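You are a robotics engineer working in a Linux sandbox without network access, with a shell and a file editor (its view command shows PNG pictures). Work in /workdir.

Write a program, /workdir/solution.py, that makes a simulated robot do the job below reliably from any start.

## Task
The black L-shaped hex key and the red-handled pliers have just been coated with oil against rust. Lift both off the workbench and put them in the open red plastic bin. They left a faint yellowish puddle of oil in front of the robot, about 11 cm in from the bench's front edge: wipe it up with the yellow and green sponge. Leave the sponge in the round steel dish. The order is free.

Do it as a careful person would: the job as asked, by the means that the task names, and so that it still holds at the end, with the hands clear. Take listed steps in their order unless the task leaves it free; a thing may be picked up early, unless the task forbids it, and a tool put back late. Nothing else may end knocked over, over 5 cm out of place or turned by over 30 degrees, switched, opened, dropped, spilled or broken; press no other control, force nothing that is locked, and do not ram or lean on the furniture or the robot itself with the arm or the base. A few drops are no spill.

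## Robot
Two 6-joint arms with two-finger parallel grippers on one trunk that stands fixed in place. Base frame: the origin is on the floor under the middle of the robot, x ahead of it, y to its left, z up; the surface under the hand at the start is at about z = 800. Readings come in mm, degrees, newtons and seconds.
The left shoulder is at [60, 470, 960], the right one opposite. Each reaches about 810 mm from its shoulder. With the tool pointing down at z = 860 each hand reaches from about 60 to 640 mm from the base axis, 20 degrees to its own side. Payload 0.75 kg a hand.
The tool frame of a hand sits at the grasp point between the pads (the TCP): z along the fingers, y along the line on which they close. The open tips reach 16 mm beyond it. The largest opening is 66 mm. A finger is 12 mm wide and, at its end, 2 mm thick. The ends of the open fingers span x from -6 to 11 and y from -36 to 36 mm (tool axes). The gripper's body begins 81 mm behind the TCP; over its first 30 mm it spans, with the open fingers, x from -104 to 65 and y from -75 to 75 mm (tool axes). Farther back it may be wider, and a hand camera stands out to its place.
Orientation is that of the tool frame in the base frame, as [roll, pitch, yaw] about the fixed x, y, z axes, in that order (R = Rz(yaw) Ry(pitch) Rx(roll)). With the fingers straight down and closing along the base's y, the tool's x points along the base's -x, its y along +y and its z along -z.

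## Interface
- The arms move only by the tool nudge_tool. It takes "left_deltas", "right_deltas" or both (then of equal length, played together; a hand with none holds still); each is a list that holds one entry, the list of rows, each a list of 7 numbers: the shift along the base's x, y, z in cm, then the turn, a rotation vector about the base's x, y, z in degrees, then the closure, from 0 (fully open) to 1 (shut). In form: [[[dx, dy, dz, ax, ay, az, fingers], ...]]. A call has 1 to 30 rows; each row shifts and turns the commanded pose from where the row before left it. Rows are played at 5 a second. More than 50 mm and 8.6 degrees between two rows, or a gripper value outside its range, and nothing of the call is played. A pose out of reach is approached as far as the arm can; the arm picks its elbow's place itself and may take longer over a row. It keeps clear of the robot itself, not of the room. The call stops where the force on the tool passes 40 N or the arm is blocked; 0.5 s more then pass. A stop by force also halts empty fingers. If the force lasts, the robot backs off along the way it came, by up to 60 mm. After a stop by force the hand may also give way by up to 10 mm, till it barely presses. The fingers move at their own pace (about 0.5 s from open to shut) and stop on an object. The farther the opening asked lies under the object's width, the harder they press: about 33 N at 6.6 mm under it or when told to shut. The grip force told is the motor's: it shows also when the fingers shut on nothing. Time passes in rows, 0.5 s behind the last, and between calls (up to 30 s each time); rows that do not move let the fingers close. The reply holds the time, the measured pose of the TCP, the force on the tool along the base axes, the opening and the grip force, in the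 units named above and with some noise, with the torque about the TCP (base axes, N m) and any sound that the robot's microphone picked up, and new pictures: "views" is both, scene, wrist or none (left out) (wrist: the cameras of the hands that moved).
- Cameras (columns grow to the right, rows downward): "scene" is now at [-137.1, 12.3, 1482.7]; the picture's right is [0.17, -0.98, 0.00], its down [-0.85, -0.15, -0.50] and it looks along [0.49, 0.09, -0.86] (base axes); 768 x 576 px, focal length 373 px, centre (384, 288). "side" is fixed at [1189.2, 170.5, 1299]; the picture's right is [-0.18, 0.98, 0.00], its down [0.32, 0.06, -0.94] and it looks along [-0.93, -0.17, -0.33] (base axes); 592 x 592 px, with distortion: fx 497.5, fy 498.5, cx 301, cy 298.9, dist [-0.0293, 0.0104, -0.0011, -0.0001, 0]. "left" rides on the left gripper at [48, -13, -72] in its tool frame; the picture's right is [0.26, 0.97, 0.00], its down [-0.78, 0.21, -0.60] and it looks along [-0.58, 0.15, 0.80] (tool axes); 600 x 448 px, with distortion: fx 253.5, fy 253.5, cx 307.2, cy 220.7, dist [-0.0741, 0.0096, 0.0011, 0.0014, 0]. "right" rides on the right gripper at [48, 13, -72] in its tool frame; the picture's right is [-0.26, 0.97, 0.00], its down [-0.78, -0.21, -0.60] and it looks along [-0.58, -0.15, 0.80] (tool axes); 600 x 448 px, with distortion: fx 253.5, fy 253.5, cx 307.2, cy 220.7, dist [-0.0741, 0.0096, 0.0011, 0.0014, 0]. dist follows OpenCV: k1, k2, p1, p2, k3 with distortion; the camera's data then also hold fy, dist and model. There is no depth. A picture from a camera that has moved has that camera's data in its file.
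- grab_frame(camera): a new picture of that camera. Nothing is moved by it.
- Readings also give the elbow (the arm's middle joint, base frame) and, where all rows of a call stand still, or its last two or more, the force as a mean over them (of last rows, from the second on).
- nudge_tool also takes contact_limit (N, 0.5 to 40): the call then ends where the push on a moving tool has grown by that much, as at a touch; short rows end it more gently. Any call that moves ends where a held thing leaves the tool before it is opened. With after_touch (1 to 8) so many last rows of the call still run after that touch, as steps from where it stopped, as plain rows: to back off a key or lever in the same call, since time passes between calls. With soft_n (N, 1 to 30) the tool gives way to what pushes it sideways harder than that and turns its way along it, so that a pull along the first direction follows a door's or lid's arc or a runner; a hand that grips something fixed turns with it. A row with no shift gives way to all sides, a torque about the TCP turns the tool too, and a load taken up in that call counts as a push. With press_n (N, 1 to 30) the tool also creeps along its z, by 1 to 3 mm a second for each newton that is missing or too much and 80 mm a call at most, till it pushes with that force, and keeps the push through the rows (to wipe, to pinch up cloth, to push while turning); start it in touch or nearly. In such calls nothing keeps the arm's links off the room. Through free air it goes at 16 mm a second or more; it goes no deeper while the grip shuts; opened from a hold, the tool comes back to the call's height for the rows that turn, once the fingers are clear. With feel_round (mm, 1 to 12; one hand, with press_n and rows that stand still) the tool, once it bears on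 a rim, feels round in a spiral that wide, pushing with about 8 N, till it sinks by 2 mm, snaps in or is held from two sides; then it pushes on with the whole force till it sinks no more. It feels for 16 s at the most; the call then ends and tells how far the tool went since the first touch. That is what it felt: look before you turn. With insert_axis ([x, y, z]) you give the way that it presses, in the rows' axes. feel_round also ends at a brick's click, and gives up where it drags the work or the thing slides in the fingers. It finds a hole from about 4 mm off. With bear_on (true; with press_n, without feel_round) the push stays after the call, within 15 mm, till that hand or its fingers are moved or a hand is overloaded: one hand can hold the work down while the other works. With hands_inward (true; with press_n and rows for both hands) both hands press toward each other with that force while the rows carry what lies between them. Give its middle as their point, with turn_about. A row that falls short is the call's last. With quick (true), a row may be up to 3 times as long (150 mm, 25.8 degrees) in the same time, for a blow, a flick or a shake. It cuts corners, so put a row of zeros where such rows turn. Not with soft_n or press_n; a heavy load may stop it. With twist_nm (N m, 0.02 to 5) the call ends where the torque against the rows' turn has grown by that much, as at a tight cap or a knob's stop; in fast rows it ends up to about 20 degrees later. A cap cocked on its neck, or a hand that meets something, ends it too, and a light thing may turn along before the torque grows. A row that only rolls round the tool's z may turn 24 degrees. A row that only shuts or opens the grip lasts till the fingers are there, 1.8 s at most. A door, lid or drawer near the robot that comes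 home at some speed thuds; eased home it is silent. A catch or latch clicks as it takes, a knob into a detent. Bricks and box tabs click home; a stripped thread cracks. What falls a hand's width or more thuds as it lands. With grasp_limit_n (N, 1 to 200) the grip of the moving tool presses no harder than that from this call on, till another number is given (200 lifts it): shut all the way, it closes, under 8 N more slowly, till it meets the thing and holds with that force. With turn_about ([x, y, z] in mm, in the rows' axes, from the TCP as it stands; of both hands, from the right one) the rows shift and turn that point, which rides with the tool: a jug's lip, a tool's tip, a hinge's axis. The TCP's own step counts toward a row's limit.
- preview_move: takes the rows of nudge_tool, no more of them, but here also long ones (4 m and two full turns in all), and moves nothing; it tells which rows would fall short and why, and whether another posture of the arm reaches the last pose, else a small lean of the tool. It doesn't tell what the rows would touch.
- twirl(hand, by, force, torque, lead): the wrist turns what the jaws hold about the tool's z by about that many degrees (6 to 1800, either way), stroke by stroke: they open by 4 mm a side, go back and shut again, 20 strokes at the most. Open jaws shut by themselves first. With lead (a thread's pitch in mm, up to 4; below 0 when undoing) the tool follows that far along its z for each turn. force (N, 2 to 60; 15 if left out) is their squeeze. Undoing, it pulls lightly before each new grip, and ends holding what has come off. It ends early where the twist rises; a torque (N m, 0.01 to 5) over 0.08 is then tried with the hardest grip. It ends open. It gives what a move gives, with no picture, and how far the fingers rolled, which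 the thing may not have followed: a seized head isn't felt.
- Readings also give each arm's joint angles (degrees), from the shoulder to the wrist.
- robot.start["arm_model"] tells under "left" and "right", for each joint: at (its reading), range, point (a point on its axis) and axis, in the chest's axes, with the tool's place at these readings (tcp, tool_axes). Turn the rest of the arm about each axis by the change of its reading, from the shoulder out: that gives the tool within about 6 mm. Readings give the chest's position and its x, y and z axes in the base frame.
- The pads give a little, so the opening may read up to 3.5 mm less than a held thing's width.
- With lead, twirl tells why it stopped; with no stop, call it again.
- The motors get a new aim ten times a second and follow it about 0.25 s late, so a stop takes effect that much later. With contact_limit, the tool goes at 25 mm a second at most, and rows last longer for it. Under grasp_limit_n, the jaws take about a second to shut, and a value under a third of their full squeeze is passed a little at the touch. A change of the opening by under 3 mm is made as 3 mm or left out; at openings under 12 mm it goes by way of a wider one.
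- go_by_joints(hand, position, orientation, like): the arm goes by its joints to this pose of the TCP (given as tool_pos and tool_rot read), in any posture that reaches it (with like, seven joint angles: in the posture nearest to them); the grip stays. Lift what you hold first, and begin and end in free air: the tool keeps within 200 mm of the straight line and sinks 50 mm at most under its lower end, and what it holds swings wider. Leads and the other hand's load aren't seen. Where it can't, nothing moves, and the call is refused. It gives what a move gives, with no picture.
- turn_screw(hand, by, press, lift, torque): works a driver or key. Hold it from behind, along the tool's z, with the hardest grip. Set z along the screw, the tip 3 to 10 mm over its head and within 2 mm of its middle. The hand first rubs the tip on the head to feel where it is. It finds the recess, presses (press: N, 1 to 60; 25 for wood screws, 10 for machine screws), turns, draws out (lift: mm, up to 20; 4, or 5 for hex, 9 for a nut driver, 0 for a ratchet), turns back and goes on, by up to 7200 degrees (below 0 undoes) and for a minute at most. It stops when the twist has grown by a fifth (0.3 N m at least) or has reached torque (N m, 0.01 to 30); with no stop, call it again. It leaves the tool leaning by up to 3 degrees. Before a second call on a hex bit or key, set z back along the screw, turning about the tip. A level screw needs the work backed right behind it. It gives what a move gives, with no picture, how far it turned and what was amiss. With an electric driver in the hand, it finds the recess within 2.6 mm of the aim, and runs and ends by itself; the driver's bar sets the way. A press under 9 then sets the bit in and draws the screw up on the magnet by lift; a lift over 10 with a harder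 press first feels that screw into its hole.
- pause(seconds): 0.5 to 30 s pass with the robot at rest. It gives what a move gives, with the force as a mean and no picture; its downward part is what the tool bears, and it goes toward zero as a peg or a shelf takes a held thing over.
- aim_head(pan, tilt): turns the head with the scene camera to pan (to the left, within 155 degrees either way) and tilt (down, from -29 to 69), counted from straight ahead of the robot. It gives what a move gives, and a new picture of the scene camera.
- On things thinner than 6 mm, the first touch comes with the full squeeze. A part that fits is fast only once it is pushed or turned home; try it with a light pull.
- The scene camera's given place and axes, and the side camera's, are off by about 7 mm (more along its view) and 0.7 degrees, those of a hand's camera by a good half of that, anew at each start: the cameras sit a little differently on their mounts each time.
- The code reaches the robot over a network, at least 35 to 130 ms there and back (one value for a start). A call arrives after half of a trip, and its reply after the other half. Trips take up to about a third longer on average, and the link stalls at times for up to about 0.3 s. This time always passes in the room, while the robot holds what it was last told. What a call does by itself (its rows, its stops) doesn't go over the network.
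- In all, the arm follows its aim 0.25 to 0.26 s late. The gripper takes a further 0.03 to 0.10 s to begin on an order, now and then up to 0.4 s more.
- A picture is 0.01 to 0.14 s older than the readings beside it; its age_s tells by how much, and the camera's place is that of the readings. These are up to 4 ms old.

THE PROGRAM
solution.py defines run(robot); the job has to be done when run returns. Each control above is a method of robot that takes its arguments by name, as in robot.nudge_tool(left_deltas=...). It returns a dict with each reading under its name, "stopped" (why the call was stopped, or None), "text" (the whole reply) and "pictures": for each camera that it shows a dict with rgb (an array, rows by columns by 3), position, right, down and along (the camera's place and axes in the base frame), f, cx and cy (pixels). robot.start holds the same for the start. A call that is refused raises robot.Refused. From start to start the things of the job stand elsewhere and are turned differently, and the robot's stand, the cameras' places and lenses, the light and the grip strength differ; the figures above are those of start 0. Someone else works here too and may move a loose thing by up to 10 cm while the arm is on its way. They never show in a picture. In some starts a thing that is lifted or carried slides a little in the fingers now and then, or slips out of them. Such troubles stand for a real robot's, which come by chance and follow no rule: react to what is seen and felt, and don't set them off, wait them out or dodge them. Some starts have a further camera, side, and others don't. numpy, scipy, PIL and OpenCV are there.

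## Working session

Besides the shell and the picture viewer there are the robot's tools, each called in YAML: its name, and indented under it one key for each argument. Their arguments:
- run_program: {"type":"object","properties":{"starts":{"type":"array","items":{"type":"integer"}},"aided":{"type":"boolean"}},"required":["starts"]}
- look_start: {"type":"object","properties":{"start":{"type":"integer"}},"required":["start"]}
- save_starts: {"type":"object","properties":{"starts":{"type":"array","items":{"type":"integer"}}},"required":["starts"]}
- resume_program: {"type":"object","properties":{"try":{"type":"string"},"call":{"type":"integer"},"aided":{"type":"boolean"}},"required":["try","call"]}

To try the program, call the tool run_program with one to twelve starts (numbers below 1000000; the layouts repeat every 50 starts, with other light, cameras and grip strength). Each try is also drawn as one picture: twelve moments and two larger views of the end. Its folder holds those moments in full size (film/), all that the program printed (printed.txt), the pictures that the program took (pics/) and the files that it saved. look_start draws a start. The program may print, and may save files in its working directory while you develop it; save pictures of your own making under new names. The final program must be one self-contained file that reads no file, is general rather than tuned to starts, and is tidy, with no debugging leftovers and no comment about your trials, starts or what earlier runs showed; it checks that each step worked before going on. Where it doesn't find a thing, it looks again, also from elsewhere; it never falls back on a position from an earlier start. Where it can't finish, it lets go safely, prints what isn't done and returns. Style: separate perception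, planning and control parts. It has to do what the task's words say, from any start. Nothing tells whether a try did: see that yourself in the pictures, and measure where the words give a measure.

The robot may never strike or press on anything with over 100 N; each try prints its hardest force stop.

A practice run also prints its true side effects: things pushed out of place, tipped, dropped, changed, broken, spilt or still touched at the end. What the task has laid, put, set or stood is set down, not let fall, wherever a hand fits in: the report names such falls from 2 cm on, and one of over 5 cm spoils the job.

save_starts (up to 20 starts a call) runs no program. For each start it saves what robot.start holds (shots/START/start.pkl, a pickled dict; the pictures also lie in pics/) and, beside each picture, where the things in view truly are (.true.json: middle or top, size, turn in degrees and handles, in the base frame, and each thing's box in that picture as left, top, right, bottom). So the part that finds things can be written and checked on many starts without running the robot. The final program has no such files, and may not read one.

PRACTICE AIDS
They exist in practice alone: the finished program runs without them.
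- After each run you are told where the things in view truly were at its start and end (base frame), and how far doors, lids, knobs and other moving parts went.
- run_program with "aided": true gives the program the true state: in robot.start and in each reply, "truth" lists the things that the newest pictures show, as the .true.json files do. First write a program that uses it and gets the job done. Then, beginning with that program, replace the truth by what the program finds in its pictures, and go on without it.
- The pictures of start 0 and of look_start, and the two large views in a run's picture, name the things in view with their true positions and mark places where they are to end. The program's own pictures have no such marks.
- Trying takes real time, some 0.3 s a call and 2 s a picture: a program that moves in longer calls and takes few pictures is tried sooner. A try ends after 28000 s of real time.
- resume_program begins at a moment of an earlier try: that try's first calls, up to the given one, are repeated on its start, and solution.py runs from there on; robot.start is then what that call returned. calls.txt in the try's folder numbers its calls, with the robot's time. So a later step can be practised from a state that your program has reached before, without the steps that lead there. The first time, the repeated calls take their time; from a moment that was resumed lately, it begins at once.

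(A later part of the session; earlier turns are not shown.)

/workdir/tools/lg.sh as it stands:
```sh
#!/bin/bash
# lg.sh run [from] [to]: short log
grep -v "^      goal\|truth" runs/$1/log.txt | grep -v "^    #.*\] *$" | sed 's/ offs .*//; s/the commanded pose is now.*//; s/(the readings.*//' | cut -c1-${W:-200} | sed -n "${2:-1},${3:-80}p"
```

```bash
cd /workdir && W=170 tools/lg.sh 010_start2 1 200 | grep -v "survey.*False" | cut -c1-170 | head -120
```

```text
  survey #4 moved=True bin(353.8,281.4,252.2,1 m0.89 v1.00) sponge0(377.6,-257.8,36.3,1 m0.83 v1.00) dish(564.1,-294.9,15.6,1 m0.82 v1.00) pliers(429.7,-59.4,86.2,1 m0.49
  edge 232.0
TAKE left hex key at (28, 0) turn 180 lean 16 roll 8 open 38 cost 9.3 [509.8  46.  804. ] [180.5  -7.9 -16.1]
  track bin(353.8,281.4,252.2,1 m0.89 v1.00) -> bin(354.8,284.3,252.0,1 m0.91 v0.78)
  track sponge0(377.6,-257.8,36.3,1 m0.83 v1.00) -> sponge0(377.7,-257.5,37.4,1 m0.85 v1.00)
  track dish(564.1,-294.9,15.6,1 m0.82 v1.00) -> dish(564.1,-295.1,19.5,1 m0.82 v1.00)
  track pliers(429.7,-59.4,86.2,1 m0.49 v1.00) -> pliers(428.2,-59.3,87.4,1 s0 m0.50 v1.00)
  track hex key(481.8,45.8,0.5,-1 m0.84 v1.00) -> hex key(481.7,45.8,0.6,-1 m0.84 v0.98)
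  look left ok=True shift [ 8.7 -3.5 -0.5] twist [-1.3 -2.6  1.1] pose [512.7  46.7 961. ] [-178.2   -8.9  -18. ]
  track hex key(481.8,45.8,0.5,-1 m0.84 v1.00) -> hex key(482.3,45.7,0.1,-1 m0.87 v1.00)
  look left ok=True shift [ 8.3 -3.3  0.3] twist [-1.4 -2.6  0.6] pose [510.5  46.3 853.6] [-180.2   -8.2  -16. ]
  track hex key(482.3,45.7,0.1,-1 m0.87 v1.00) -> hex key(482.3,45.7,0.0,-1 m0.84 v1.00)
  look left ok=True shift [ 8.  -3.4  0.6] twist [-1.4 -2.5  0.5] pose [509.7  46.3 822.3] [-180.2   -7.9  -15.8]
  track hex key(482.3,45.7,0.0,-1 m0.84 v1.00) -> hex key(483.3,45.7,0.0,-1 m0.82 v0.87)
PUT left hex key cost 5.5 [367.1 283.4 828.7] [372.2  -7.8  -1.7]
  track bin(353.8,281.4,252.2,1 m0.89 v1.00) -> bin(353.8,281.3,251.2,1 m0.88 v0.88)
  track sponge0(377.6,-257.8,36.3,1 m0.83 v1.00) -> sponge0(377.9,-257.6,36.6,1 m0.83 v1.00)
  track dish(564.1,-294.9,15.6,1 m0.82 v1.00) -> dish(564.1,-295.0,18.2,1 m0.82 v1.00)
  track pliers(429.7,-59.4,86.2,1 m0.49 v1.00) -> pliers(428.2,-59.3,87.3,1 m0.49 v1.00)
  look left ok=True shift [11.6 -1.2 -4.7] twist [ 1.  -3.3  1.6] pose [ 368.8  288.  1015.3] [13.4 -2.8  1.9]
  track bin(353.8,281.4,252.2,1 m0.89 v1.00) -> bin(355.0,283.1,251.5,1 m0.85 v0.53)
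  track sponge0(377.6,-257.8,36.3,1 m0.83 v1.00) -> sponge0(377.6,-258.0,36.6,1 m0.83 v1.00)
  track dish(564.1,-294.9,15.6,1 m0.82 v1.00) -> dish(564.0,-295.1,19.6,1 m0.82 v1.00)
  track pliers(429.7,-59.4,86.2,1 m0.49 v1.00) -> pliers(428.2,-59.3,87.3,1 m0.49 v1.00)
  RELEASE hex key z 816.8 load low 792 high 831
  look left ok=True shift [12.3  0.3 -3.2] twist [ 0.8 -2.9  1.5] pose [370.9 281.9 977.1] [11.6 -8.2 -1.6]
  in bin hex key True hex key(396.3,290.5,193.5,-1 m0.86 v1.00)
TAKE left pliers at (-14, 0) turn 180 lean -32 roll 0 open 66 cost 17.1 [428.8 -73.4 802.6] [266.2 -31.9   2.1]
  track bin(353.8,281.4,252.2,1 m0.89 v1.00) -> bin(355.2,283.6,251.7,1 m0.89 v0.65)
  track sponge0(377.6,-257.8,36.3,1 m0.83 v1.00) -> sponge0(377.9,-257.6,36.7,1 m0.84 v1.00)
  track dish(564.1,-294.9,15.6,1 m0.82 v1.00) -> dish(564.1,-295.0,19.3,1 m0.82 v1.00)
  track pliers(429.7,-59.4,86.2,1 m0.49 v1.00) -> pliers(427.9,-59.3,87.6,1 m0.50 v1.00)
  look left ok=True shift [10.4 -1.7 -2.6] twist [-0.7 -2.2  2.9] pose [427.8 -73.9 973. ] [-92.3 -38.1   0.2]
  track pliers(429.7,-59.4,86.2,1 m0.49 v1.00) -> pliers(431.0,-59.6,86.3,1 m0.89 v0.55)
  look left ok=True shift [10.3 -1.3 -1.3] twist [-0.2 -2.6  2.7] pose [430.7 -73.2 861.8] [-93.9 -31.5   1.6]
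  track pliers(431.0,-59.6,86.3,1 m0.89 v0.55) -> pliers(430.4,-61.6,86.7,1 m0.84 v1.00)
  look left ok=True shift [10.4 -1.  -1.6] twist [-0.1 -2.7  2.5] pose [429.6 -75.  832. ] [-93.2 -32.    1.9]
  track pliers(430.4,-61.6,86.7,1 m0.84 v1.00) -> pliers(429.9,-63.1,87.0,1 s0 m0.84 v1.00)
PUT left pliers cost 11.3 [355.7 287.1 840.2] [252.2  -9.5   3.1]
  track bin(353.8,281.4,252.2,1 m0.89 v1.00) -> bin(354.2,281.3,251.3,1 m0.88 v0.81)
  track sponge0(377.6,-257.8,36.3,1 m0.83 v1.00) -> sponge0(378.0,-258.1,36.9,1 m0.84 v1.00)
  track dish(564.1,-294.9,15.6,1 m0.82 v1.00) -> dish(564.2,-294.8,26.8,1 m0.82 v1.00)
  look left ok=True shift [12.2 -4.  -0.3] twist [ 1.  -2.7  2.3] pose [ 355.9  283.  1025.8] [-109.   -11.3    3.4]
  track bin(353.8,281.4,252.2,1 m0.89 v1.00) -> bin(355.1,282.2,251.6,1 m0.77 v0.37)
  track sponge0(377.6,-257.8,36.3,1 m0.83 v1.00) -> sponge0(377.6,-257.4,36.3,1 m0.83 v1.00)
  track dish(564.1,-294.9,15.6,1 m0.82 v1.00) -> dish(564.1,-294.9,19.2,1 m0.82 v1.00)
    #119 t174 left 2 rows [  0.6   1.4 -15. ]  -> w 0.0 g 20.5 F [0.8, 0.4, 0.1] STOP stopped in row 2 (left hand): the held thing left the tool; 
!! Looking again: the pliers slipped out of the fingers.
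SEARCH pliers
  track bin(353.8,281.4,252.2,1 m0.89 v1.00) -> bin(353.8,281.2,251.3,1 m0.85 v1.00)
  track sponge0(377.6,-257.8,36.3,1 m0.83 v1.00) -> sponge0(377.9,-257.5,36.7,1 m0.83 v1.00)
  track dish(564.1,-294.9,15.6,1 m0.82 v1.00) -> dish(564.2,-295.0,19.7,1 m0.82 v1.00)
  look left ok=True shift [13.7 -0.9 -2.7] twist [ 0.1 -3.2  1.3] pose [312.3 313.9 995.2] [-33.6  -1.1  -1.6]
  in bin pliers True pliers(353.9,316.1,69.7,1 s15 m0.81 v1.00)
  track bin(353.8,281.4,252.2,1 m0.89 v1.00) -> bin(354.0,281.4,251.3,1 m0.85 v1.00)
  track sponge0(377.6,-257.8,36.3,1 m0.83 v1.00) -> sponge0(377.9,-257.7,36.9,1 m0.83 v1.00)
  track dish(564.1,-294.9,15.6,1 m0.82 v1.00) -> dish(564.2,-295.1,18.3,1 m0.82 v1.00)
  puddle [ 402.6 -143.3] area 5956 strength 0.097
TAKE right sponge at (0, 0) turn 0 lean 0 roll 0 open 66 cost 0.2 [ 377.6 -257.8  811. ] [36.3  0.   0. ]
  track bin(353.8,281.4,252.2,1 m0.89 v1.00) -> bin(353.6,281.2,251.5,1 m0.85 v1.00)
  track sponge0(377.6,-257.8,36.3,1 m0.83 v1.00) -> sponge0(377.6,-257.7,35.2,1 m0.83 v0.85)
  track dish(564.1,-294.9,15.6,1 m0.82 v1.00) -> dish(562.4,-293.5,24.7,1 m0.83 v0.20)
  look right ok=True shift [13.6 11.1  0.2] twist [ 4.5  1.9 -1.4] pose [ 387.1 -250.3  909.8] [34.7  4.5  2.3]
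  track sponge0(377.6,-257.8,36.3,1 m0.83 v1.00) -> sponge0(376.4,-258.3,36.3,1 m0.91 v1.00)
  look right ok=True shift [12.7 10.3 -0.6] twist [ 4.2  2.2 -1.9] pose [ 374.2 -259.6  874.5] [35.9 -0.6  0.6]
  track sponge0(376.4,-258.3,36.3,1 m0.91 v1.00) -> sponge0(376.4,-257.5,36.8,1 m0.90 v1.00)
  look right ok=True shift [13.2  9.5 -0.4] twist [ 4.   2.  -2.1] pose [ 376.7 -258.   847.2] [36.7 -0.2 -0.1]
  track sponge0(376.4,-257.5,36.8,1 m0.90 v1.00) -> sponge0(375.6,-257.1,36.7,1 m0.91 v1.00)
!! Looking again: the sponge slid in the fingers.
PUT right sponge cost 0.0 [ 380. -260.  811.] [0. 0. 0.]
  track bin(353.8,281.4,252.2,1 m0.89 v1.00) -> bin(353.7,281.3,251.3,1 m0.85 v1.00)
  track dish(564.1,-294.9,15.6,1 m0.82 v1.00) -> dish(564.1,-294.9,15.6,1 m0.82 v1.00)
  look right ok=True shift [12.3  9.7 -0.8] twist [ 4.2  2.2 -1.8] pose [ 380.  -257.2  884.8] [ 0.6 -0.2 -1.7]
  track bin(353.8,281.4,252.2,1 m0.89 v1.00) -> bin(353.8,281.2,251.3,1 m0.85 v1.00)
  track dish(564.1,-294.9,15.6,1 m0.82 v1.00) -> dish(564.1,-294.9,15.6,1 m0.82 v1.00)
  RELEASE sponge z 811.8 load low 801 high 833
TAKE right sponge at (0, 0) turn 0 lean 0 roll 0 open 66 cost 0.2 [ 379.5 -258.4  811. ] [0.4 0.  0. ]
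  track bin(353.8,281.4,252.2,1 m0.89 v1.00) -> bin(353.8,281.2,251.3,1 m0.85 v1.00)
  track sponge0(379.5,-258.4,0.4,1 m1.00 v1.00) -> sponge2(384.4,-286.8,178.4,1 m0.81 v0.97)
  track dish(564.1,-294.9,15.6,1 m0.82 v1.00) -> dish(564.1,-294.9,15.6,1 m0.82 v1.00)
  survey #174 moved=True bin(353.8,281.4,252.2,1 m0.89 v1.00) sponge2(384.4,-286.8,178.4,1 m0.81 v0.97) dish(564.1,-294.9,15.6,1 m0.82 v1.00)
!! Looking again: something on the bench has moved.
TAKE right sponge at (0, 0) turn 180 lean -8 roll 0 open 54 cost 1.6 [ 384.4 -286.8  820. ] [358.4  -0.2  -8. ]
  track bin(353.8,281.4,252.2,1 m0.89 v1.00) -> bin(353.9,281.5,251.4,1 m0.85 v1.00)
  track sponge2(384.4,-286.8,178.4,1 m0.81 v0.97) -> sponge2(383.8,-286.5,179.8,1 m0.76 v0.85)
  track dish(564.1,-294.9,15.6,1 m0.82 v1.00) -> dish(561.6,-294.0,16.8,1 m0.84 v0.31)
  look right ok=True shift [11.8  9.  -1.4] twist [ 4.4  2.  -1.4] pose [ 381.8 -285.3  914.5] [-1.   0.1 -7.3]
  track sponge2(384.4,-286.8,178.4,1 m0.81 v0.97) -> sponge2(382.3,-285.9,177.5,1 m0.89 v1.00)
  look right ok=True shift [11.8  9.1 -1.8] twist [ 4.3  1.9 -1.7] pose [ 381.8 -285.7  904.4] [-2.7 -0.3 -8.3]
  track sponge2(382.3,-285.9,177.5,1 m0.89 v1.00) -> sponge2(381.7,-285.5,177.3,1 m0.90 v1.00)
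  look right ok=True shift [12.2  8.2 -1.9] twist [ 4.   1.7 -2. ] pose [ 382.2 -286.3  875.9] [-3.  -0.8 -8.2]
  track sponge2(381.7,-285.5,177.3,1 m0.90 v1.00) -> sponge2(382.3,-286.0,177.4,1 m0.91 v1.00)
!! Looking again: the sponge slid in the fingers.
PUT right sponge cost 0.0 [ 380. -280.  820.] [285.   -7.7  -2.1]
  track bin(353.8,281.4,252.2,1 m0.89 v1.00) -> bin(353.8,281.2,251.3,1 m0.85 v1.00)
  track dish(564.1,-294.9,15.6,1 m0.82 v1.00) -> dish(562.9,-295.1,20.7,1 m0.83 v0.21)
  look right ok=True shift [ 8.2  9.8 -2.4] twist [ 3.6  1.6 -1.4] pose [ 378.  -278.5  894.2] [-74.4  -9.9  -3.5]
  track bin(353.8,281.4,252.2,1 m0.89 v1.00) -> bin(353.8,280.9,251.5,1 m0.85 v1.00)
  track dish(564.1,-294.9,15.6,1 m0.82 v1.00) -> dish(562.3,-294.3,17.7,1 m0.85 v0.30)
  RELEASE sponge z 819.8 load low 800 high 860
TAKE right sponge at (0, 0) turn 0 lean -8 roll 0 open 54 cost 1.6 [ 380.1 -279.4  820. ] [104.9   7.7   2.1]
  track bin(353.8,281.4,252.2,1 m0.89 v1.00) -> bin(353.8,280.9,251.5,1 m0.85 v1.00)
  track sponge2(380.1,-279.4,104.9,1 m1.00 v1.00) -> sponge2(386.8,-279.8,106.1,1 m0.82 v0.87)
  track dish(564.1,-294.9,15.6,1 m0.82 v1.00) -> dish(562.0,-294.5,19.0,1 m0.83 v0.28)
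  look right ok=True shift [12.5 12.9 -0.1] twist [ 4.8  1.2 -1.2] pose [ 385.2 -277.   930.6] [104.6   6.9   4.7]
  track sponge2(380.1,-279.4,104.9,1 m1.00 v1.00) -> sponge2(381.8,-278.7,102.7,1 m0.90 v1.00)
  look right ok=True shift [14.2 12.4  0.1] twist [ 4.5  1.5 -1.6] pose [ 383.  -279.   903.5] [102.2   7.5   1.6]
  track sponge2(381.8,-278.7,102.7,1 m0.90 v1.00) -> sponge2(382.6,-279.2,102.7,1 m0.89 v1.00)
  look right ok=True shift [14.2 11.3  0.5] twist [ 4.4  1.2 -2.1] pose [ 382.4 -280.6  873.6] [102.4   7.8   1.6]
  track sponge2(382.6,-279.2,102.7,1 m0.89 v1.00) -> sponge2(382.3,-280.2,102.6,1 m0.89 v1.00)
WIPE right cost 1.4 [ 457.  -204.4  820. ] [60.   6.9 -4. ] [[[457.0, -204.0], [318.0, -124.0]], [[470.0, -182.0], [330.0, -102.0]], [[482.0, -161.0], [343.0, -80.0]]]
  track bin(353.8,281.4,252.2,1 m0.89 v1.00) -> bin(354.1,281.3,251.3,1 m0.85 v1.00)
  track dish(564.1,-294.9,15.6,1 m0.82 v1.00) -> dish(564.1,-294.9,15.6,1 m0.82 v1.00)
  look right ok=True shift [12.8  6.8  5.5] twist [ 3.5  1.8 -1.8] pose [ 458.9 -209.9  879. ] [60.4  4.9 -4.8]
  track bin(353.8,281.4,252.2,1 m0.89 v1.00) -> bin(353.7,280.9,251.6,1 m0.85 v1.00)
  track dish(564.1,-294.9,15.6,1 m0.82 v1.00) -> dish(564.1,-294.9,15.6,1 m0.82 v1.00)
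PUT right sponge cost 0.0 [ 564.1 -294.9  834. ] [ 0.  0. -8.]
  track bin(353.8,281.4,252.2,1 m0.89 v1.00) -> bin(353.9,281.5,251.0,1 m0.86 v1.00)
  track dish(564.1,-294.9,15.6,1 m0.82 v1.00) -> dish(563.0,-294.4,17.5,1 m0.85 v0.69)
  look right ok=True shift [13.3  9.6 -2.4] twist [ 4.7  1.6 -0.6] pose [ 565.6 -290.6  909.8] [  1.3  -0.3 -10.1]
```

```bash
cd /workdir && for r in 009_start1 009_start2 009_start3 009_start4 010_start2 010_start3 010_start10 010_start12 010_start24 010_start25; do echo "== $r"; awk '/^TAKE.*sponge/{c++} c==1' runs/$r/log.txt | grep -v "track\|survey\|^  look\|truth" | awk '/^TAKE/{print} /rows \[0\. 0\. 0\.\]/ && /4 rows/{f=1} {buf[NR]=$0} f&&!s{s=NR} END{for(i=s-3;i<s+12;i++) print buf[i]}' | grep -v "^      goal.*err" | cut -c1-150; done
```

```text
== 009_start1
TAKE right sponge at (0, 0) turn 0 lean -8 roll 0 open 66 cost 0.3 [ 315.7 -155.2  813. ] [151.9   3.8   7.1]
    #134 t190 right 2 rows [-1.6 -1.8 -8.9]  -> w 65.9 g 0.1 F [1.8, 3.2, 6.5]  
    #135 t192 right 4 rows [0. 0. 0.]  -> w 25.4 g 14.8 F [-4.3, -3.0, 4.4]  
    #136 t193 right 4 rows [0. 0. 0.]  -> w 25.4 g 15.3 F [-3.6, -3.6, 5.5]  
    #137 t194 right 2 rows [ 0.  0. 12.]  -> w 25.4 g 15.1 F [-0.9, -0.6, -4.8]  
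    #138 t195 right 2 rows [ 3.7  3.6 12. ]  -> w 25.4 g 14.5 F [-0.4, -0.1, -9.8]  
    #139 t196 right 2 rows [ 2.   2.8 12. ]  -> w 25.4 g 14.5 F [-1.3, -1.3, -10.0]  
    #140 t197 right 2 rows [-0.4  0.  12. ]  -> w 25.4 g 14.1 F [-0.7, -1.6, -8.8]  
WIPE right cost 0.1 [372.4 -95.  813. ] [45.   5.7 -5.7] [[[372.0, -95.0], [259.0, 18.0]], [[392.0, -75.0], [279.0, 38.0]], [[412.0, -55.0], [299.0, 5
    #141 t199 right 2 rows [ 0.  0. 12.]  -> w 25.4 g 14.5 F [-0.8, -0.3, -9.6]  
== 009_start2
TAKE right sponge at (0, 0) turn 0 lean -8 roll 0 open 66 cost 0.2 [ 376.3 -255.8  813. ] [36.7  4.8 -6.4]
    #200 t286 right 2 rows [ -0.9  -0.4 -11. ]  -> w 66.0 g 0.2 F [2.2, 2.7, 8.6]  
    #201 t288 right 4 rows [0. 0. 0.]  -> w 24.8 g 12.6 F [0.3, 3.6, 9.2]  
    #202 t290 right 4 rows [0. 0. 0.]  -> w 24.8 g 12.7 F [-0.7, 3.6, 9.6]  
    #203 t291 right 2 rows [ 0.  0. 12.]  -> w 24.6 g 12.4 F [0.8, 2.0, -3.9]  
    #204 t292 right 2 rows [ 3.4  2.3 12. ]  -> w 24.4 g 12.1 F [-1.4, -0.3, -8.2]  
    #205 t293 right 2 rows [ 2.5  3.  12. ]  -> w 23.7 g 9.8 F [-1.5, -0.8, -8.8]  
WIPE right cost 0.0 [ 449.4 -224.   813. ] [45.   5.7 -5.7] [[[449.0, -224.0], [324.0, -99.0]], [[472.0, -201.0], [347.0, -76.0]], [[495.0, -178.0], [
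    #206 t294 right 2 rows [ 0.  0. 12.]  -> w 23.5 g 7.3 F [-0.5, -0.1, -10.7]  
    #207 t295 right 2 rows [-0.4  0.3 12. ]  -> w 23.5 g 7.2 F [-0.3, -0.7, -10.0]  
== 009_start3
TAKE right sponge at (0, 0) turn 180 lean -8 roll 0 open 66 cost 52.7 [ 405.5 -346.1  813. ] [284.7  -7.7  -2. ]
    #76 t117 right 2 rows [  0.1  -0.8 -11. ]  -> w 65.7 g 0.6 F [1.3, 0.7, 6.5]  
    #77 t119 right 4 rows [0. 0. 0.]  -> w 24.5 g 16.1 F [-5.7, -1.7, 6.8]  
    #78 t120 right 4 rows [0. 0. 0.]  -> w 24.5 g 16.0 F [-4.7, -1.2, 5.7]  
    #79 t122 right 2 rows [ 0.  0. 12.]  -> w 24.4 g 15.9 F [-2.9, -1.0, -6.1]  
    #80 t122 right 2 rows [ 3.9  1.9 12. ]  -> w 24.2 g 14.8 F [-1.7, -1.2, -9.8]  
    #81 t124 right 2 rows [ 2.8  0.4 12. ]  -> w 24.2 g 15.4 F [-1.7, -1.0, -10.7]  
WIPE right cost 52.5 [ 315. -108.  813.] [450.   8.  -0.] [[[315.0, -108.0], [339.0, -108.0]], [[315.0, -135.0], [339.0, -135.0]]]
    #82 t125 right 2 rows [ 0.  0. 12.]  -> w 24.2 g 15.2 F [-1.3, -1.8, -11.8]  
    #83 t126 right 2 rows [ 0.8  1.  12. ]  -> w 24.2 g 14.6 F [-0.8, 0.4, -10.6]  
== 009_start4
TAKE right sponge at (0, 0) turn 180 lean 0 roll 0 open 66 cost 0.1 [ 377.8 -265.6  813. ] [353.8   0.    0. ]
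    #177 t247 right 2 rows [ 0.1 -0.5 -9.5]  -> w 66.0 g 0.1 F [2.3, 1.4, 5.8]  
    #178 t250 right 4 rows [0. 0. 0.]  -> w 24.1 g 15.9 F [-4.6, -3.2, 4.5]  
    #179 t251 right 4 rows [0. 0. 0.]  -> w 24.1 g 16.1 F [-4.6, -2.7, 4.6]  
    #180 t252 right 2 rows [ 0.  0. 12.]  -> w 24.1 g 16.1 F [-0.7, -0.3, -5.5]  
    #181 t253 right 2 rows [ 3.7  2.5 12.1]  -> w 24.0 g 15.5 F [1.0, 0.3, -9.8]  
    #182 t254 right 2 rows [ 1.7  1.5 12.1]  -> w 24.0 g 15.3 F [0.7, -0.2, -9.2]  
WIPE right cost 0.1 [327.4  -6.  813. ] [390.   0.   0.] [[[327.0, -6.0], [399.0, -131.0]], [[294.0, 2.0], [378.0, -143.0]], [[272.0, -10.0], [356.0, 
    #183 t255 right 2 rows [ 0.  0. 12.]  -> w 24.0 g 15.6 F [0.1, 0.3, -9.5]  
    #184 t256 right 2 rows [-0.8 -0.7 12. ]  -> w 24.0 g 16.3 F [1.1, 0.3, -10.0]  
== 010_start2
TAKE right sponge at (0, 0) turn 0 lean 0 roll 0 open 66 cost 0.2 [ 377.6 -257.8  811. ] [36.3  0.   0. ]
    #143 t208 right 2 rows [ -0.6  -0.7 -12.2]  -> w 66.0 g 0.0 F [4.1, 1.0, 8.6]  
    #144 t210 right 4 rows [0. 0. 0.]  -> w 24.8 g 13.8 F [-2.3, -4.3, 4.9]  
    #145 t211 right 4 rows [0. 0. 0.]  -> w 24.8 g 14.1 F [-1.7, -2.4, 5.7]  
    #146 t212 right 2 rows [ 0.  0. 12.]  -> w 24.6 g 13.9 F [-0.1, -2.4, -5.5]  
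    #147 t214 right 2 rows [ 3.3  2.2 12.1]  -> w 23.9 g 10.4 F [3.8, 1.5, -4.5]  
    #148 t215 right 2 rows [ 1.9  0.8 12.1]  -> w 23.2 g 8.3 F [-2.1, -2.0, -7.6]  
!! Looking again: the sponge slid in the fingers.
PUT right sponge cost 0.0 [ 380. -260.  811.] [0. 0. 0.]
    #149 t217 right 2 rows [ 0.  0. 12.]  -> w 22.8 g 5.2 F [-1.6, -0.8, -9.3]  
    #150 t218 right 2 rows [ 0.3  0.  12. ]  -> w 22.8 g 5.6 F [-1.2, -2.1, -9.6]  
== 010_start3
TAKE right sponge at (0, 0) turn 180 lean -8 roll 0 open 66 cost 4.5 [ 407.3 -347.3  811. ] [283.8  -7.8  -1.9]
    #138 t210 right 2 rows [  0.5   1.1 -12.1]  -> w 66.0 g 0.2 F [1.9, -0.6, 9.5]  
    #139 t212 right 4 rows [0. 0. 0.]  -> w 20.6 g 9.1 F [3.6, 2.4, 1.5] STOP stopped in row 1 (right hand): the held thing left the tool; the command
    #140 t213 right 4 rows [0. 0. 0.]  -> w 20.6 g 9.0 F [3.3, 2.5, 0.8]  
    #141 t214 right 2 rows [ 0.  0. 12.]  -> w 20.6 g 9.0 F [-1.4, -1.1, -11.1]  
    #142 t216 right 2 rows [ 4.2  2.  12. ]  -> w 20.6 g 9.2 F [-1.6, -0.8, -9.8]  
    #143 t217 right 2 rows [-0.5 -0.1 12. ]  -> w 20.6 g 9.1 F [6.4, 3.7, -8.9]  
WIPE right cost 3.8 [413.8 -93.9 811. ] [420.    6.9  -4. ] [[[414.0, -94.0], [489.0, -137.0]], [[350.0, -93.0], [473.0, -164.0]], [[307.0, -105.0], [
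    #144 t218 right 2 rows [ 0.  0. 12.]  -> w 20.6 g 9.3 F [-0.6, -0.6, -10.5]  
    #145 t219 right 2 rows [ 1.2  0.5 12. ]  -> w 20.6 g 9.5 F [-0.9, -0.8, -11.1]  
== 010_start10
TAKE right sponge at (0, 0) turn 0 lean -8 roll 0 open 66 cost 2.1 [ 319.7 -193.5  811. ] [-26.5  -3.6  -7.2]
    #231 t315 right 2 rows [  0.3   0.1 -13. ]  -> w 65.9 g 0.0 F [0.5, 0.4, 9.5]  
    #232 t317 right 4 rows [0. 0. 0.]  -> w 24.0 g 12.7 F [1.2, 2.0, 8.8]  
    #233 t318 right 4 rows [0. 0. 0.]  -> w 24.0 g 13.5 F [0.2, 1.2, 7.8]  
    #234 t319 right 2 rows [ 0.  0. 12.]  -> w 23.7 g 11.9 F [1.0, 1.4, -4.7]  
    #235 t320 right 2 rows [ 2.6  4.  12. ]  -> w 23.4 g 10.7 F [2.4, 1.2, -8.1]  
    #236 t321 right 2 rows [ 1.5  2.5 12. ]  -> w 23.0 g 10.2 F [-0.4, -0.1, -9.6]  
WIPE right cost 1.4 [ 439.  -115.5  811. ] [ 0.  0. -8.] [[[439.0, -116.0], [439.0, -29.0]], [[460.0, -116.0], [460.0, -29.0]], [[481.0, -116.0], [481
    #237 t323 right 2 rows [ 0.  0. 12.]  -> w 22.1 g 9.8 F [1.8, 2.8, 0.7] STOP stopped in row 2 (right hand): the held thing left the tool; the comm
    #238 t323 right 2 rows [-0.4 -1.3 12. ]  -> w 22.4 g 8.6 F [-2.0, -2.0, -0.4] STOP stopped in row 1 (right hand): the held thing left the tool; th
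== 010_start12
TAKE right sponge at (0, 0) turn 180 lean -8 roll 0 open 66 cost 1.8 [ 334.8 -206.6  811. ] [364.9   0.7  -8. ]
    #201 t267 right 2 rows [ -1.1   0.8 -11.8]  -> w 66.0 g 0.1 F [-0.9, -3.3, 8.3]  
    #202 t269 right 4 rows [0. 0. 0.]  -> w 22.8 g 9.4 F [-0.6, -2.3, 1.2] STOP stopped in row 4 (right hand): the held thing left the tool; the comma
    #203 t270 right 4 rows [0. 0. 0.]  -> w 22.4 g 10.2 F [1.6, 0.4, 1.3] STOP stopped in row 1 (right hand): the held thing left the tool; the comman
    #204 t272 right 2 rows [ 0.  0. 12.]  -> w 24.5 g 7.2 F [4.0, 3.8, 2.6] STOP stopped in row 2 (right hand): the held thing left the tool; the comm
    #205 t273 right 2 rows [ 1.1  3.2 12. ]  -> w 24.1 g 6.9 F [3.3, 3.5, 1.3] STOP stopped in row 2 (right hand): the held thing left the tool; the c
    #206 t274 right 2 rows [ 1.9  4.2 12. ]  -> w 23.8 g 6.2 F [3.9, 4.5, 1.4] STOP stopped in row 2 (right hand): the held thing left the tool; the c
!! Looking again: the sponge slid in the fingers.
PUT right sponge cost 0.0 [ 320. -220.  811.] [300.   -6.9  -4. ]
    #207 t276 right 2 rows [ 0.  0. 12.]  -> w 24.1 g 6.9 F [-0.3, -2.0, 0.7] STOP stopped in row 2 (right hand): the held thing left the tool; the co
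    #208 t277 right 2 rows [ 1.9  3.1 12. ]  -> w 24.1 g 6.8 F [-0.4, -2.1, 0.9] STOP stopped in row 2 (right hand): the held thing left the tool; the
== 010_start24
TAKE right sponge at (0, 0) turn 0 lean -16 roll 0 open 66 cost 2.2 [ 345.9 -328.9  811. ] [ 20.4   5.6 -15. ]
    #164 t238 right 2 rows [  0.3   0.3 -11.1]  -> w 65.9 g 0.4 F [2.5, 0.2, 7.4]  
    #165 t241 right 4 rows [0. 0. 0.]  -> w 25.0 g 15.2 F [-0.7, 0.1, 7.1]  
    #166 t242 right 4 rows [0. 0. 0.]  -> w 25.1 g 15.2 F [-0.4, 0.9, 6.2]  
    #167 t243 right 2 rows [ 0.  0. 12.]  -> w 25.0 g 14.9 F [1.6, 0.6, -10.7]  
    #168 t244 right 2 rows [ 4.8  2.6 12. ]  -> w 24.8 g 14.6 F [0.7, 0.1, -12.1]  
    #169 t245 right 2 rows [ 0.9  0.5 12. ]  -> w 24.8 g 14.0 F [0.3, -0.1, -12.5]  
WIPE right cost 0.9 [ 599.6 -189.3  811. ] [60.  13.9 -8. ] [[[600.0, -189.0], [418.0, -85.0]], [[602.0, -153.0], [435.0, -57.0]], [[565.0, -94.0], [4
    #170 t246 right 2 rows [ 0.  0. 12.]  -> w 24.8 g 13.7 F [1.6, 0.2, -12.9]  
    #171 t247 right 2 rows [-0.5  0.  12. ]  -> w 24.8 g 14.1 F [1.5, 2.2, -9.7]  
== 010_start25
TAKE right sponge at (0, 0) turn 0 lean -8 roll 0 open 66 cost 1.4 [ 405.  -287.2  811. ] [-31.2  -4.1  -6.8]
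    #192 t256 right 2 rows [  0.4  -0.  -12.3]  -> w 66.1 g 0.7 F [0.0, -2.1, 10.0]  
    #193 t258 right 4 rows [0. 0. 0.]  -> w 23.8 g 11.8 F [0.4, 0.1, 6.7]  
    #194 t259 right 4 rows [0. 0. 0.]  -> w 24.1 g 11.2 F [-1.2, -3.4, 7.2]  
    #195 t260 right 2 rows [ 0.  0. 12.]  -> w 24.1 g 10.6 F [-2.4, -2.1, -5.3]  
    #196 t261 right 2 rows [ 4.9  2.6 12. ]  -> w 23.8 g 10.1 F [-1.5, -1.2, -8.7]  
    #197 t262 right 2 rows [ 2.1  0.3 12. ]  -> w 23.4 g 9.3 F [-1.6, -1.9, -10.9]  
WIPE right cost 0.7 [ 459.4 -153.3  811. ] [30.   4.  -6.9] [[[459.0, -153.0], [366.0, 8.0]], [[482.0, -140.0], [389.0, 21.0]], [[505.0, -127.0], [423
    #198 t263 right 2 rows [ 0.  0. 12.]  -> w 23.4 g 9.6 F [-2.1, -1.9, -10.0]  
    #199 t264 right 2 rows [-0.9 -0.3 12. ]  -> w 23.4 g 9.0 F [-0.8, -0.3, -10.1]  
```

```bash
cd /workdir && ls runs/010_start{2,3,10,12,24,25}/held* runs/009_start*/held* 2>/dev/null | tr '\n' ' '; cat tools/mont.py; ls runs/010_start2 runs/010_start2/film; sed -n 1,40p runs/010_start2/calls.txt | cut -c1-200 | head -12
```

```text
runs/010_start10/held040.png runs/010_start10/held092.png runs/010_start10/held193.png runs/010_start10/held246.png runs/010_start10/held289.png runs/010_start10/held315.png runs/010_start10/held362.png runs/010_start10/held388.png runs/010_start10/held436.png runs/010_start10/held461.png runs/010_start12/held039.png runs/010_start12/held104.png runs/010_start12/held163.png runs/010_start12/held218.png runs/010_start12/held263.png runs/010_start12/held284.png runs/010_start12/held331.png runs/010_start12/held358.png runs/010_start2/held042.png runs/010_start2/held105.png runs/010_start2/held155.png runs/010_start2/held199.png runs/010_start2/held238.png runs/010_start2/held264.png runs/010_start24/held056.png runs/010_start24/held120.png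 runs/010_start24/held176.png runs/010_start24/held214.png runs/010_start25/held040.png runs/010_start25/held104.png runs/010_start25/held155.png runs/010_start25/held202.png runs/010_start25/held228.png runs/010_start25/held272.png runs/010_start25/held299.png runs/010_start3/held036.png runs/010_start3/held095.png runs/010_start3/held150.png runs/010_start3/held180.png runs/010_start3/held208.png runs/010_start3/held236.png runs/010_start3/held262.png runs/010_start3/held315.png runs/010_start3/held348.png import sys, cv2, numpy as np
def mont(ims, cols, out, scale=1.0, labels=None):
    h=max(i.shape[0] for i in ims); w=max(i.shape[1] for i in ims)
    rows=(len(ims)+cols-1)//cols
    M=np.zeros((rows*h,cols*w,3),np.uint8)
    for k,i in enumerate(ims):
        i=i.copy()
        if labels is not None: cv2.putText(i,str(labels[k]),(5,22),0,0.7,(0,255,255),2)
        M[k//cols*h:k//cols*h+i.shape[0],k%cols*w:k%cols*w+i.shape[1]]=i
    if scale!=1: M=cv2.resize(M,None,fx=scale,fy=scale,interpolation=cv2.INTER_AREA if scale<1 else cv2.INTER_CUBIC)
    cv2.imwrite(out,M)
if __name__=='__main__':
    out=sys.argv[1]; cols=int(sys.argv[2]); sc=float(sys.argv[3])
    fs=sys.argv[4:]
    mont([cv2.imread(f) for f in fs],cols,out,sc,[f.split('/')[-1][:-4] for f in fs])
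runs/010_start2:
calls.txt
film
film.png
ground.png
held042.png
held105.png
held155.png
held199.png
held238.png
held264.png
log.txt
oil1.png
oil2.png
pics
printed.txt
solution.py

runs/010_start2/film:
00_0s.png
01_28s.png
02_74s.png
03_113s.png
04_148s.png
05_182s.png
06_227s.png
07_284s.png
08_333s.png
09_378s.png
10_423s.png
11_424s.png
1 3.2 s nudge_tool
2 5.8 s nudge_tool
3 7.0 s aim_head
4 7.1 s grab_frame
5 10.2 s grab_frame
6 26.3 s nudge_tool
7 27.7 s nudge_tool
8 27.8 s grab_frame
9 31.6 s nudge_tool
10 33.3 s nudge_tool
11 34.3 s nudge_tool
12 35.3 s nudge_tool
```

```bash
cd /workdir && for r in 006_start1 006_start10 006_start11 006_start2 006_start3 006_start4 005_start0; do echo "== $r"; awk '/^TAKE.*sponge/{c++} c==1' runs/$r/log.txt | grep "^    #\|^TAKE\|^WIPE\|^PUT" | awk '{buf[NR]=$0} /^TAKE/{print} / w [2-5][0-9]\.[0-9] g ([3-9]|[1-9][0-9])/&&!s{s=NR} END{for(i=s-1;i<s+14;i++) print buf[i]}' | cut -c1-175; done
```

```text
== 006_start1
TAKE right sponge at (0, 0) turn 0 lean -8 roll 0 open 66 cost 0.2 [ 315.6 -155.1  813. ] [152.1   3.7   7.1]
    #150 t273 right 6 rows [ -0.2  -0.5 -27.6] {'contact_limit': 10} -> w 65.9 g 0.0 F [2.9, 2.6, 5.4]  
    #151 t275 right 5 rows [0. 0. 0.]  -> w 40.2 g 6.4 F [-3.2, -2.1, -0.3] STOP stopped in row 5 (right hand): the held thing left the tool; the commanded pose is now the mea
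    #152 t276 right 4 rows [ 0.   0.  31.6]  -> w 39.4 g 7.3 F [0.0, -1.1, -9.7]  
WIPE right cost 0.0 [376.2 -76.4 813. ] [60.   6.9 -4. ] [[[376.0, -76.0], [252.0, -5.0]], [[392.0, -49.0], [268.0, 23.0]], [[408.0, -21.0], [284.0, 51.0]]]
    #153 t278 right 3 rows [ 0.   0.  42.2]  -> w 39.4 g 6.6 F [-0.7, -0.1, -8.6]  
    #154 t283 right 20 rows [ 64.6  81.4 -16.6]  -> w 39.4 g 7.0 F [-11.2, -17.0, -1.7]  
    #156 t284 right 1 rows [0. 0. 0.] {'views': 'wrist'} -> w 39.4 g 7.2 F [-11.3, -16.1, -1.8]  
    #157 t286 right 4 rows [ -2.6  -1.1 -29.8]  -> w 39.4 g 7.0 F [4.0, 6.2, 4.5]  
    #158 t287 right 1 rows [ 1.8 -2.2 -3.9] {'contact_limit': 15} -> w 39.4 g 6.9 F [-0.3, 1.1, 4.9]  
    #159 t289 right 6 rows [ -0.5  -2.  -29.4] {'contact_limit': 10} -> w 39.4 g 7.0 F [1.6, 2.2, 8.7]  
    #160 t294 right 21 rows [-1.4 -0.3 -0. ] {'press_n': 4, 'insert_axis': [0, 0, -1]} -> w 39.8 g 7.6 F [-15.6, -9.4, 7.5]  
    #161 t299 right 23 rows [26.2 21.9  0. ] {'press_n': 4, 'insert_axis': [0, 0, -1]} -> w 39.8 g 7.8 F [-16.8, -11.9, 8.5]  
    #162 t304 right 23 rows [17. 27.  0.] {'press_n': 4, 'insert_axis': [0, 0, -1]} -> w 39.0 g 6.0 F [-19.6, -12.2, 7.6]  
    #163 t309 right 21 rows [ 3.5 -3.2  0. ] {'press_n': 4, 'insert_axis': [0, 0, -1]} -> w 39.8 g 8.2 F [-19.1, -14.4, 8.0]  
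    #164 t314 right 23 rows [-18.6 -26.7  -0. ] {'press_n': 4, 'insert_axis': [0, 0, -1]} -> w 39.4 g 5.8 F [-18.4, -12.1, 8.3]  
== 006_start10
TAKE right sponge at (0, 0) turn 180 lean -8 roll 0 open 66 cost 2.5 [ 318.  -192.4  813. ] [333.5  -3.6  -7.2]
    #142 t242 right 6 rows [ -0.4   0.2 -27.7] {'contact_limit': 10} -> w 65.9 g 0.0 F [0.4, 0.8, 9.0]  
    #143 t243 right 5 rows [0. 0. 0.]  -> w 39.4 g 4.9 F [0.9, 1.8, 3.2] STOP stopped in row 2 (right hand): the held thing left the tool; the commanded pose is now the measur
    #144 t244 right 3 rows [ 0.   0.  29.6]  -> w 38.1 g 5.9 F [-0.5, -0.3, -2.8] STOP stopped in row 1 (right hand): the held thing left the tool; the commanded pose is now t
WIPE right cost 2.3 [437.9 -11.2 813. ] [405.    5.7  -5.7] [[[438.0, -11.0], [533.0, -107.0]], [[410.0, -17.0], [488.0, -95.0]], [[393.0, -34.0], [460.0, -101.0]]]
    #145 t246 right 6 rows [  0.    0.  106.1]  -> w 36.2 g 0.0 F [0.5, 0.2, -8.1]  
    #146 t247 right 4 rows [ 0.   0.  77.8]  -> w 36.2 g 0.0 F [0.2, 3.2, -8.3]  
    #147 t250 right 8 rows [ -54.  -186.1   93. ]  -> w 36.2 g 0.0 F [2.4, 2.2, -7.3]  








== 006_start11
TAKE right sponge at (0, 0) turn 0 lean -8 roll 0 open 66 cost 0.6 [ 372.5 -180.3  813. ] [27.3  3.7 -7.1]
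    #107 t176 right 6 rows [ -0.3  -0.1 -27.4] {'contact_limit': 10} -> w 65.9 g 0.1 F [2.2, 1.2, 6.4]  
    #108 t178 right 5 rows [0. 0. 0.]  -> w 38.7 g 7.5 F [3.9, 3.2, 2.5] STOP stopped in row 2 (right hand): the held thing left the tool; the commanded pose is now the measur
    #109 t179 right 4 rows [ 0.   0.  33.7]  -> w 39.4 g 6.3 F [-0.9, 0.5, -10.0]  
WIPE right cost 0.4 [ 509.8 -185.3  813. ] [30.   4.  -6.9] [[[510.0, -185.0], [432.0, -50.0]], [[533.0, -172.0], [455.0, -37.0]], [[557.0, -158.0], [487.0, -37.0]]]
    #110 t181 right 4 rows [ 0.   0.  73.9]  -> w 39.4 g 5.9 F [1.2, 0.3, -9.3]  
    #111 t183 right 7 rows [136.5  -3.7 -15.2]  -> w 39.4 g 5.9 F [-17.1, -8.9, -2.8]  
    #113 t184 right 1 rows [0. 0. 0.] {'views': 'wrist'} -> w 39.4 g 6.0 F [-17.7, -9.8, -3.1]  
    #114 t186 right 4 rows [  1.9  -6.3 -30. ]  -> w 39.4 g 6.1 F [1.7, 3.1, 5.3]  
    #115 t187 right 4 rows [ -1.2  -1.  -24.2] {'contact_limit': 15} -> w 39.4 g 5.7 F [-0.4, -0.2, 5.2]  
    #116 t188 right 2 rows [-0.   1.3 -8.9] {'contact_limit': 15} -> w 39.4 g 6.4 F [4.0, 1.5, 5.3]  
    #117 t189 right 1 rows [-0.7  1.  -5.9] {'contact_limit': 15} -> w 39.4 g 6.4 F [-3.5, -2.1, 4.7]  
    #118 t191 right 6 rows [  1.    1.1 -25.1] {'contact_limit': 10} -> w 39.4 g 6.7 F [3.4, 2.4, 6.2]  
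    #119 t196 right 23 rows [-2.2 -0.8 -0. ] {'press_n': 4, 'insert_axis': [0, 0, -1]} -> w 39.7 g 8.8 F [8.0, 16.2, 10.1]  
    #120 t202 right 25 rows [31.5 -5.9 -0. ] {'press_n': 4, 'insert_axis': [0, 0, -1]} -> w 39.7 g 8.8 F [9.4, 15.6, 8.9]  
    #121 t206 right 22 rows [23.6 13.3  0. ] {'press_n': 4, 'insert_axis': [0, 0, -1]} -> w 40.6 g 5.7 F [-7.2, -8.3, 1.3] STOP stopped in row 19 (right hand): the held thing 
== 006_start2
TAKE right sponge at (0, 0) turn 0 lean 0 roll 0 open 66 cost 0.0 [ 376.3 -255.9  813. ] [36.7  0.   0. ]
    #199 t370 right 6 rows [ -0.5  -0.4 -27.2] {'contact_limit': 10} -> w 66.0 g 0.1 F [2.5, 1.6, 7.2]  
    #200 t372 right 5 rows [0. 0. 0.]  -> w 38.6 g 6.7 F [2.3, 1.4, 2.4] STOP stopped in row 3 (right hand): the held thing left the tool; the commanded pose is now the measur
    #201 t373 right 4 rows [ 0.   0.  30.4]  -> w 39.3 g 6.6 F [1.6, 0.9, 2.2] STOP stopped in row 1 (right hand): the held thing left the tool; the commanded pose is now the 
WIPE right cost 0.0 [ 472.  -108.6  813. ] [135.   0.   0.] [[[472.0, -109.0], [368.0, -213.0]], [[453.0, -89.0], [348.0, -194.0]], [[433.0, -70.0], [329.0, -174.0]]]
    #202 t375 right 4 rows [ 0.   0.  60.2]  -> w 38.9 g 5.6 F [-1.1, -0.7, -9.8]  
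    #203 t379 right 20 rows [ 90.1 151.   -6.2]  -> w 39.1 g 6.3 F [-17.6, -17.3, -2.3]  
    #205 t381 right 1 rows [0. 0. 0.] {'views': 'wrist'} -> w 39.1 g 5.3 F [-15.1, -16.0, -2.3]  
    #206 t383 right 4 rows [ -0.8  -0.2 -30.2]  -> w 39.1 g 5.4 F [4.4, 2.8, 5.9]  
    #207 t384 right 1 rows [-0.4 -1.  -4.6] {'contact_limit': 15} -> w 39.1 g 5.2 F [3.6, 3.4, 5.5]  
    #208 t386 right 6 rows [ -0.2  -0.4 -27.1] {'contact_limit': 10} -> w 39.3 g 6.7 F [-2.0, -3.2, 7.0]  
    #209 t391 right 21 rows [-0.9 -0.1  0. ] {'press_n': 4, 'insert_axis': [0, 0, -1]} -> w 39.8 g 7.3 F [-18.6, -18.4, 9.0]  
    #210 t396 right 22 rows [-17.7  22.7   0. ] {'press_n': 4, 'insert_axis': [0, 0, -1]} -> w 39.3 g 8.6 F [-16.6, -17.2, 8.5]  
    #211 t402 right 22 rows [-16.7  17.9  -0. ] {'press_n': 4, 'insert_axis': [0, 0, -1]} -> w 39.1 g 7.7 F [-11.4, -10.8, 9.8]  
    #212 t405 right 21 rows [ 0.2 -0.8  0. ] {'press_n': 4, 'insert_axis': [0, 0, -1]} -> w 40.5 g 6.9 F [9.6, 10.8, 2.8] STOP stopped in row 15 (right hand): the force on the
WIPE right cost 0.0 [ 472.  -108.6  813. ] [135.   0.   0.] [[[472.0, -109.0], [368.0, -213.0]], [[453.0, -89.0], [348.0, -194.0]], [[433.0, -70.0], [329.0, -174.0]]]
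== 006_start3
TAKE right sponge at (0, 0) turn 0 lean -8 roll 0 open 66 cost 3.9 [ 405.5 -346.1  813. ] [104.5   7.7   2. ]
    #135 t242 right 6 rows [  0.6   0.2 -27.6] {'contact_limit': 10} -> w 65.9 g 0.4 F [2.6, 2.1, 6.6]  
    #136 t244 right 5 rows [0. 0. 0.]  -> w 37.4 g 8.4 F [-0.8, -0.2, 1.1] STOP stopped in row 2 (right hand): the held thing left the tool; the commanded pose is now the meas
    #137 t245 right 4 rows [ 0.   0.  31.8]  -> w 37.2 g 7.3 F [-2.2, 0.4, -11.1]  
WIPE right cost 3.7 [ 479. -139.  813.] [90.  8. -0.] [[[479.0, -139.0], [315.0, -139.0]], [[479.0, -111.0], [315.0, -111.0]]]
    #138 t247 right 4 rows [ 0.   0.  72.7]  -> w 37.2 g 7.2 F [-0.6, -0.9, -10.2]  
    #139 t250 right 10 rows [ 72.3 202.8 -13.2]  -> w 37.2 g 7.9 F [-18.2, -13.0, -4.0]  
    #141 t251 right 1 rows [0. 0. 0.] {'views': 'wrist'} -> w 37.2 g 7.7 F [-14.7, -10.9, -2.1]  
    #142 t252 right 4 rows [ -5.6  -0.4 -30. ]  -> w 37.2 g 7.0 F [3.3, 2.8, 6.6]  
    #143 t254 right 3 rows [ -1.2  -2.7 -23.4] {'contact_limit': 15} -> w 37.2 g 7.2 F [3.0, 1.9, 5.0]  
    #144 t255 right 2 rows [ 2.  -1.2 -9. ] {'contact_limit': 15} -> w 37.2 g 7.3 F [3.4, 2.9, 6.7]  
    #145 t256 right 1 rows [-0.6  0.2 -6.9] {'contact_limit': 15} -> w 37.2 g 7.0 F [4.4, 3.3, 6.8]  
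    #146 t258 right 6 rows [ -0.9  -0.1 -26.1] {'contact_limit': 10} -> w 37.3 g 7.8 F [1.8, 2.0, 8.2]  
    #147 t263 right 23 rows [-0.2  0.4 -0. ] {'press_n': 4, 'insert_axis': [0, 0, -1]} -> w 37.8 g 9.2 F [-22.1, -10.9, 9.6]  
    #148 t268 right 24 rows [ 9.3 21.8 -0. ] {'press_n': 4, 'insert_axis': [0, 0, -1]} -> w 37.8 g 9.2 F [-23.0, -12.0, 8.4]  
    #149 t274 right 23 rows [-0.  -0.7  0. ] {'press_n': 4, 'insert_axis': [0, 0, -1]} -> w 37.5 g 8.7 F [-19.9, -11.2, 7.4]  
== 006_start4
TAKE right sponge at (0, 0) turn 180 lean 0 roll 0 open 66 cost 0.1 [ 377.7 -265.6  813. ] [353.8   0.    0. ]
    #320 t685 right 6 rows [ -0.5  -0.3 -27.4] {'contact_limit': 10} -> w 66.0 g 0.1 F [2.3, 1.3, 4.6]  
    #321 t687 right 5 rows [0. 0. 0.]  -> w 37.3 g 8.4 F [1.6, 0.0, 1.1] STOP stopped in row 2 (right hand): the held thing left the tool; the commanded pose is now the measur
    #322 t688 right 4 rows [ 0.   0.  31.9]  -> w 37.1 g 8.1 F [-0.3, 0.0, -10.1]  
WIPE right cost 0.1 [327.8  -4.7 813. ] [390.   0.   0.] [[[328.0, -5.0], [405.0, -138.0]], [[296.0, -5.0], [380.0, -152.0]], [[268.0, -13.0], [356.0, -166.0]]]
    #323 t690 right 4 rows [ 0.   0.  73.3]  -> w 37.1 g 7.7 F [2.1, 0.5, -8.5]  
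    #324 t693 right 12 rows [-51.4 264.8 -14.3]  -> w 37.1 g 7.5 F [-11.4, -19.2, -3.6]  
    #326 t695 right 1 rows [0. 0. 0.] {'views': 'wrist'} -> w 37.1 g 7.8 F [-5.9, -12.9, -0.8]  
    #327 t696 right 4 rows [ -3.2  -4.2 -30.1]  -> w 37.1 g 8.2 F [0.8, 0.9, 4.9]  
    #328 t698 right 3 rows [ -0.4  -0.4 -23.4] {'contact_limit': 15} -> w 37.1 g 7.5 F [-0.7, -1.0, 4.2]  
    #329 t699 right 2 rows [-0.2 -0.2 -9.1] {'contact_limit': 15} -> w 37.1 g 7.8 F [2.8, 4.0, 3.8]  
    #330 t700 right 1 rows [ 0.3  0.4 -3.7] {'contact_limit': 15} -> w 37.1 g 7.3 F [1.6, 2.3, 5.4]  
    #331 t701 right 6 rows [  0.3  -0.2 -28.4] {'contact_limit': 10} -> w 37.1 g 7.8 F [7.8, 13.9, -1.2] STOP stopped in row 5 (right hand): the force on the tool changed by a
    #332 t706 right 23 rows [0.9 0.5 0. ] {'press_n': 4, 'insert_axis': [0, 0, -1]} -> w 37.4 g 8.4 F [-5.7, -19.5, 7.4]  
    #333 t712 right 27 rows [-41.8   4.6  -0.1] {'press_n': 4, 'insert_axis': [0, 0, -1]} -> w 37.4 g 8.0 F [-4.1, -19.6, 8.6]  
    #334 t718 right 26 rows [-28.   -8.4   0. ] {'press_n': 4, 'insert_axis': [0, 0, -1]} -> w 36.9 g 7.0 F [-2.0, -21.7, 9.1]  
== 005_start0














awk: fatal: cannot open file `runs/005_start0/log.txt' for reading: No such file or directory
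```

```bash
cd /workdir && python3 tools/mont.py view/h1.png 3 0.8 runs/010_start2/held155.png runs/010_start3/held150.png runs/010_start10/held246.png runs/010_start12/held218.png runs/010_start24/held176.png runs/010_start25/held202.png
```

```text
(no output)
```

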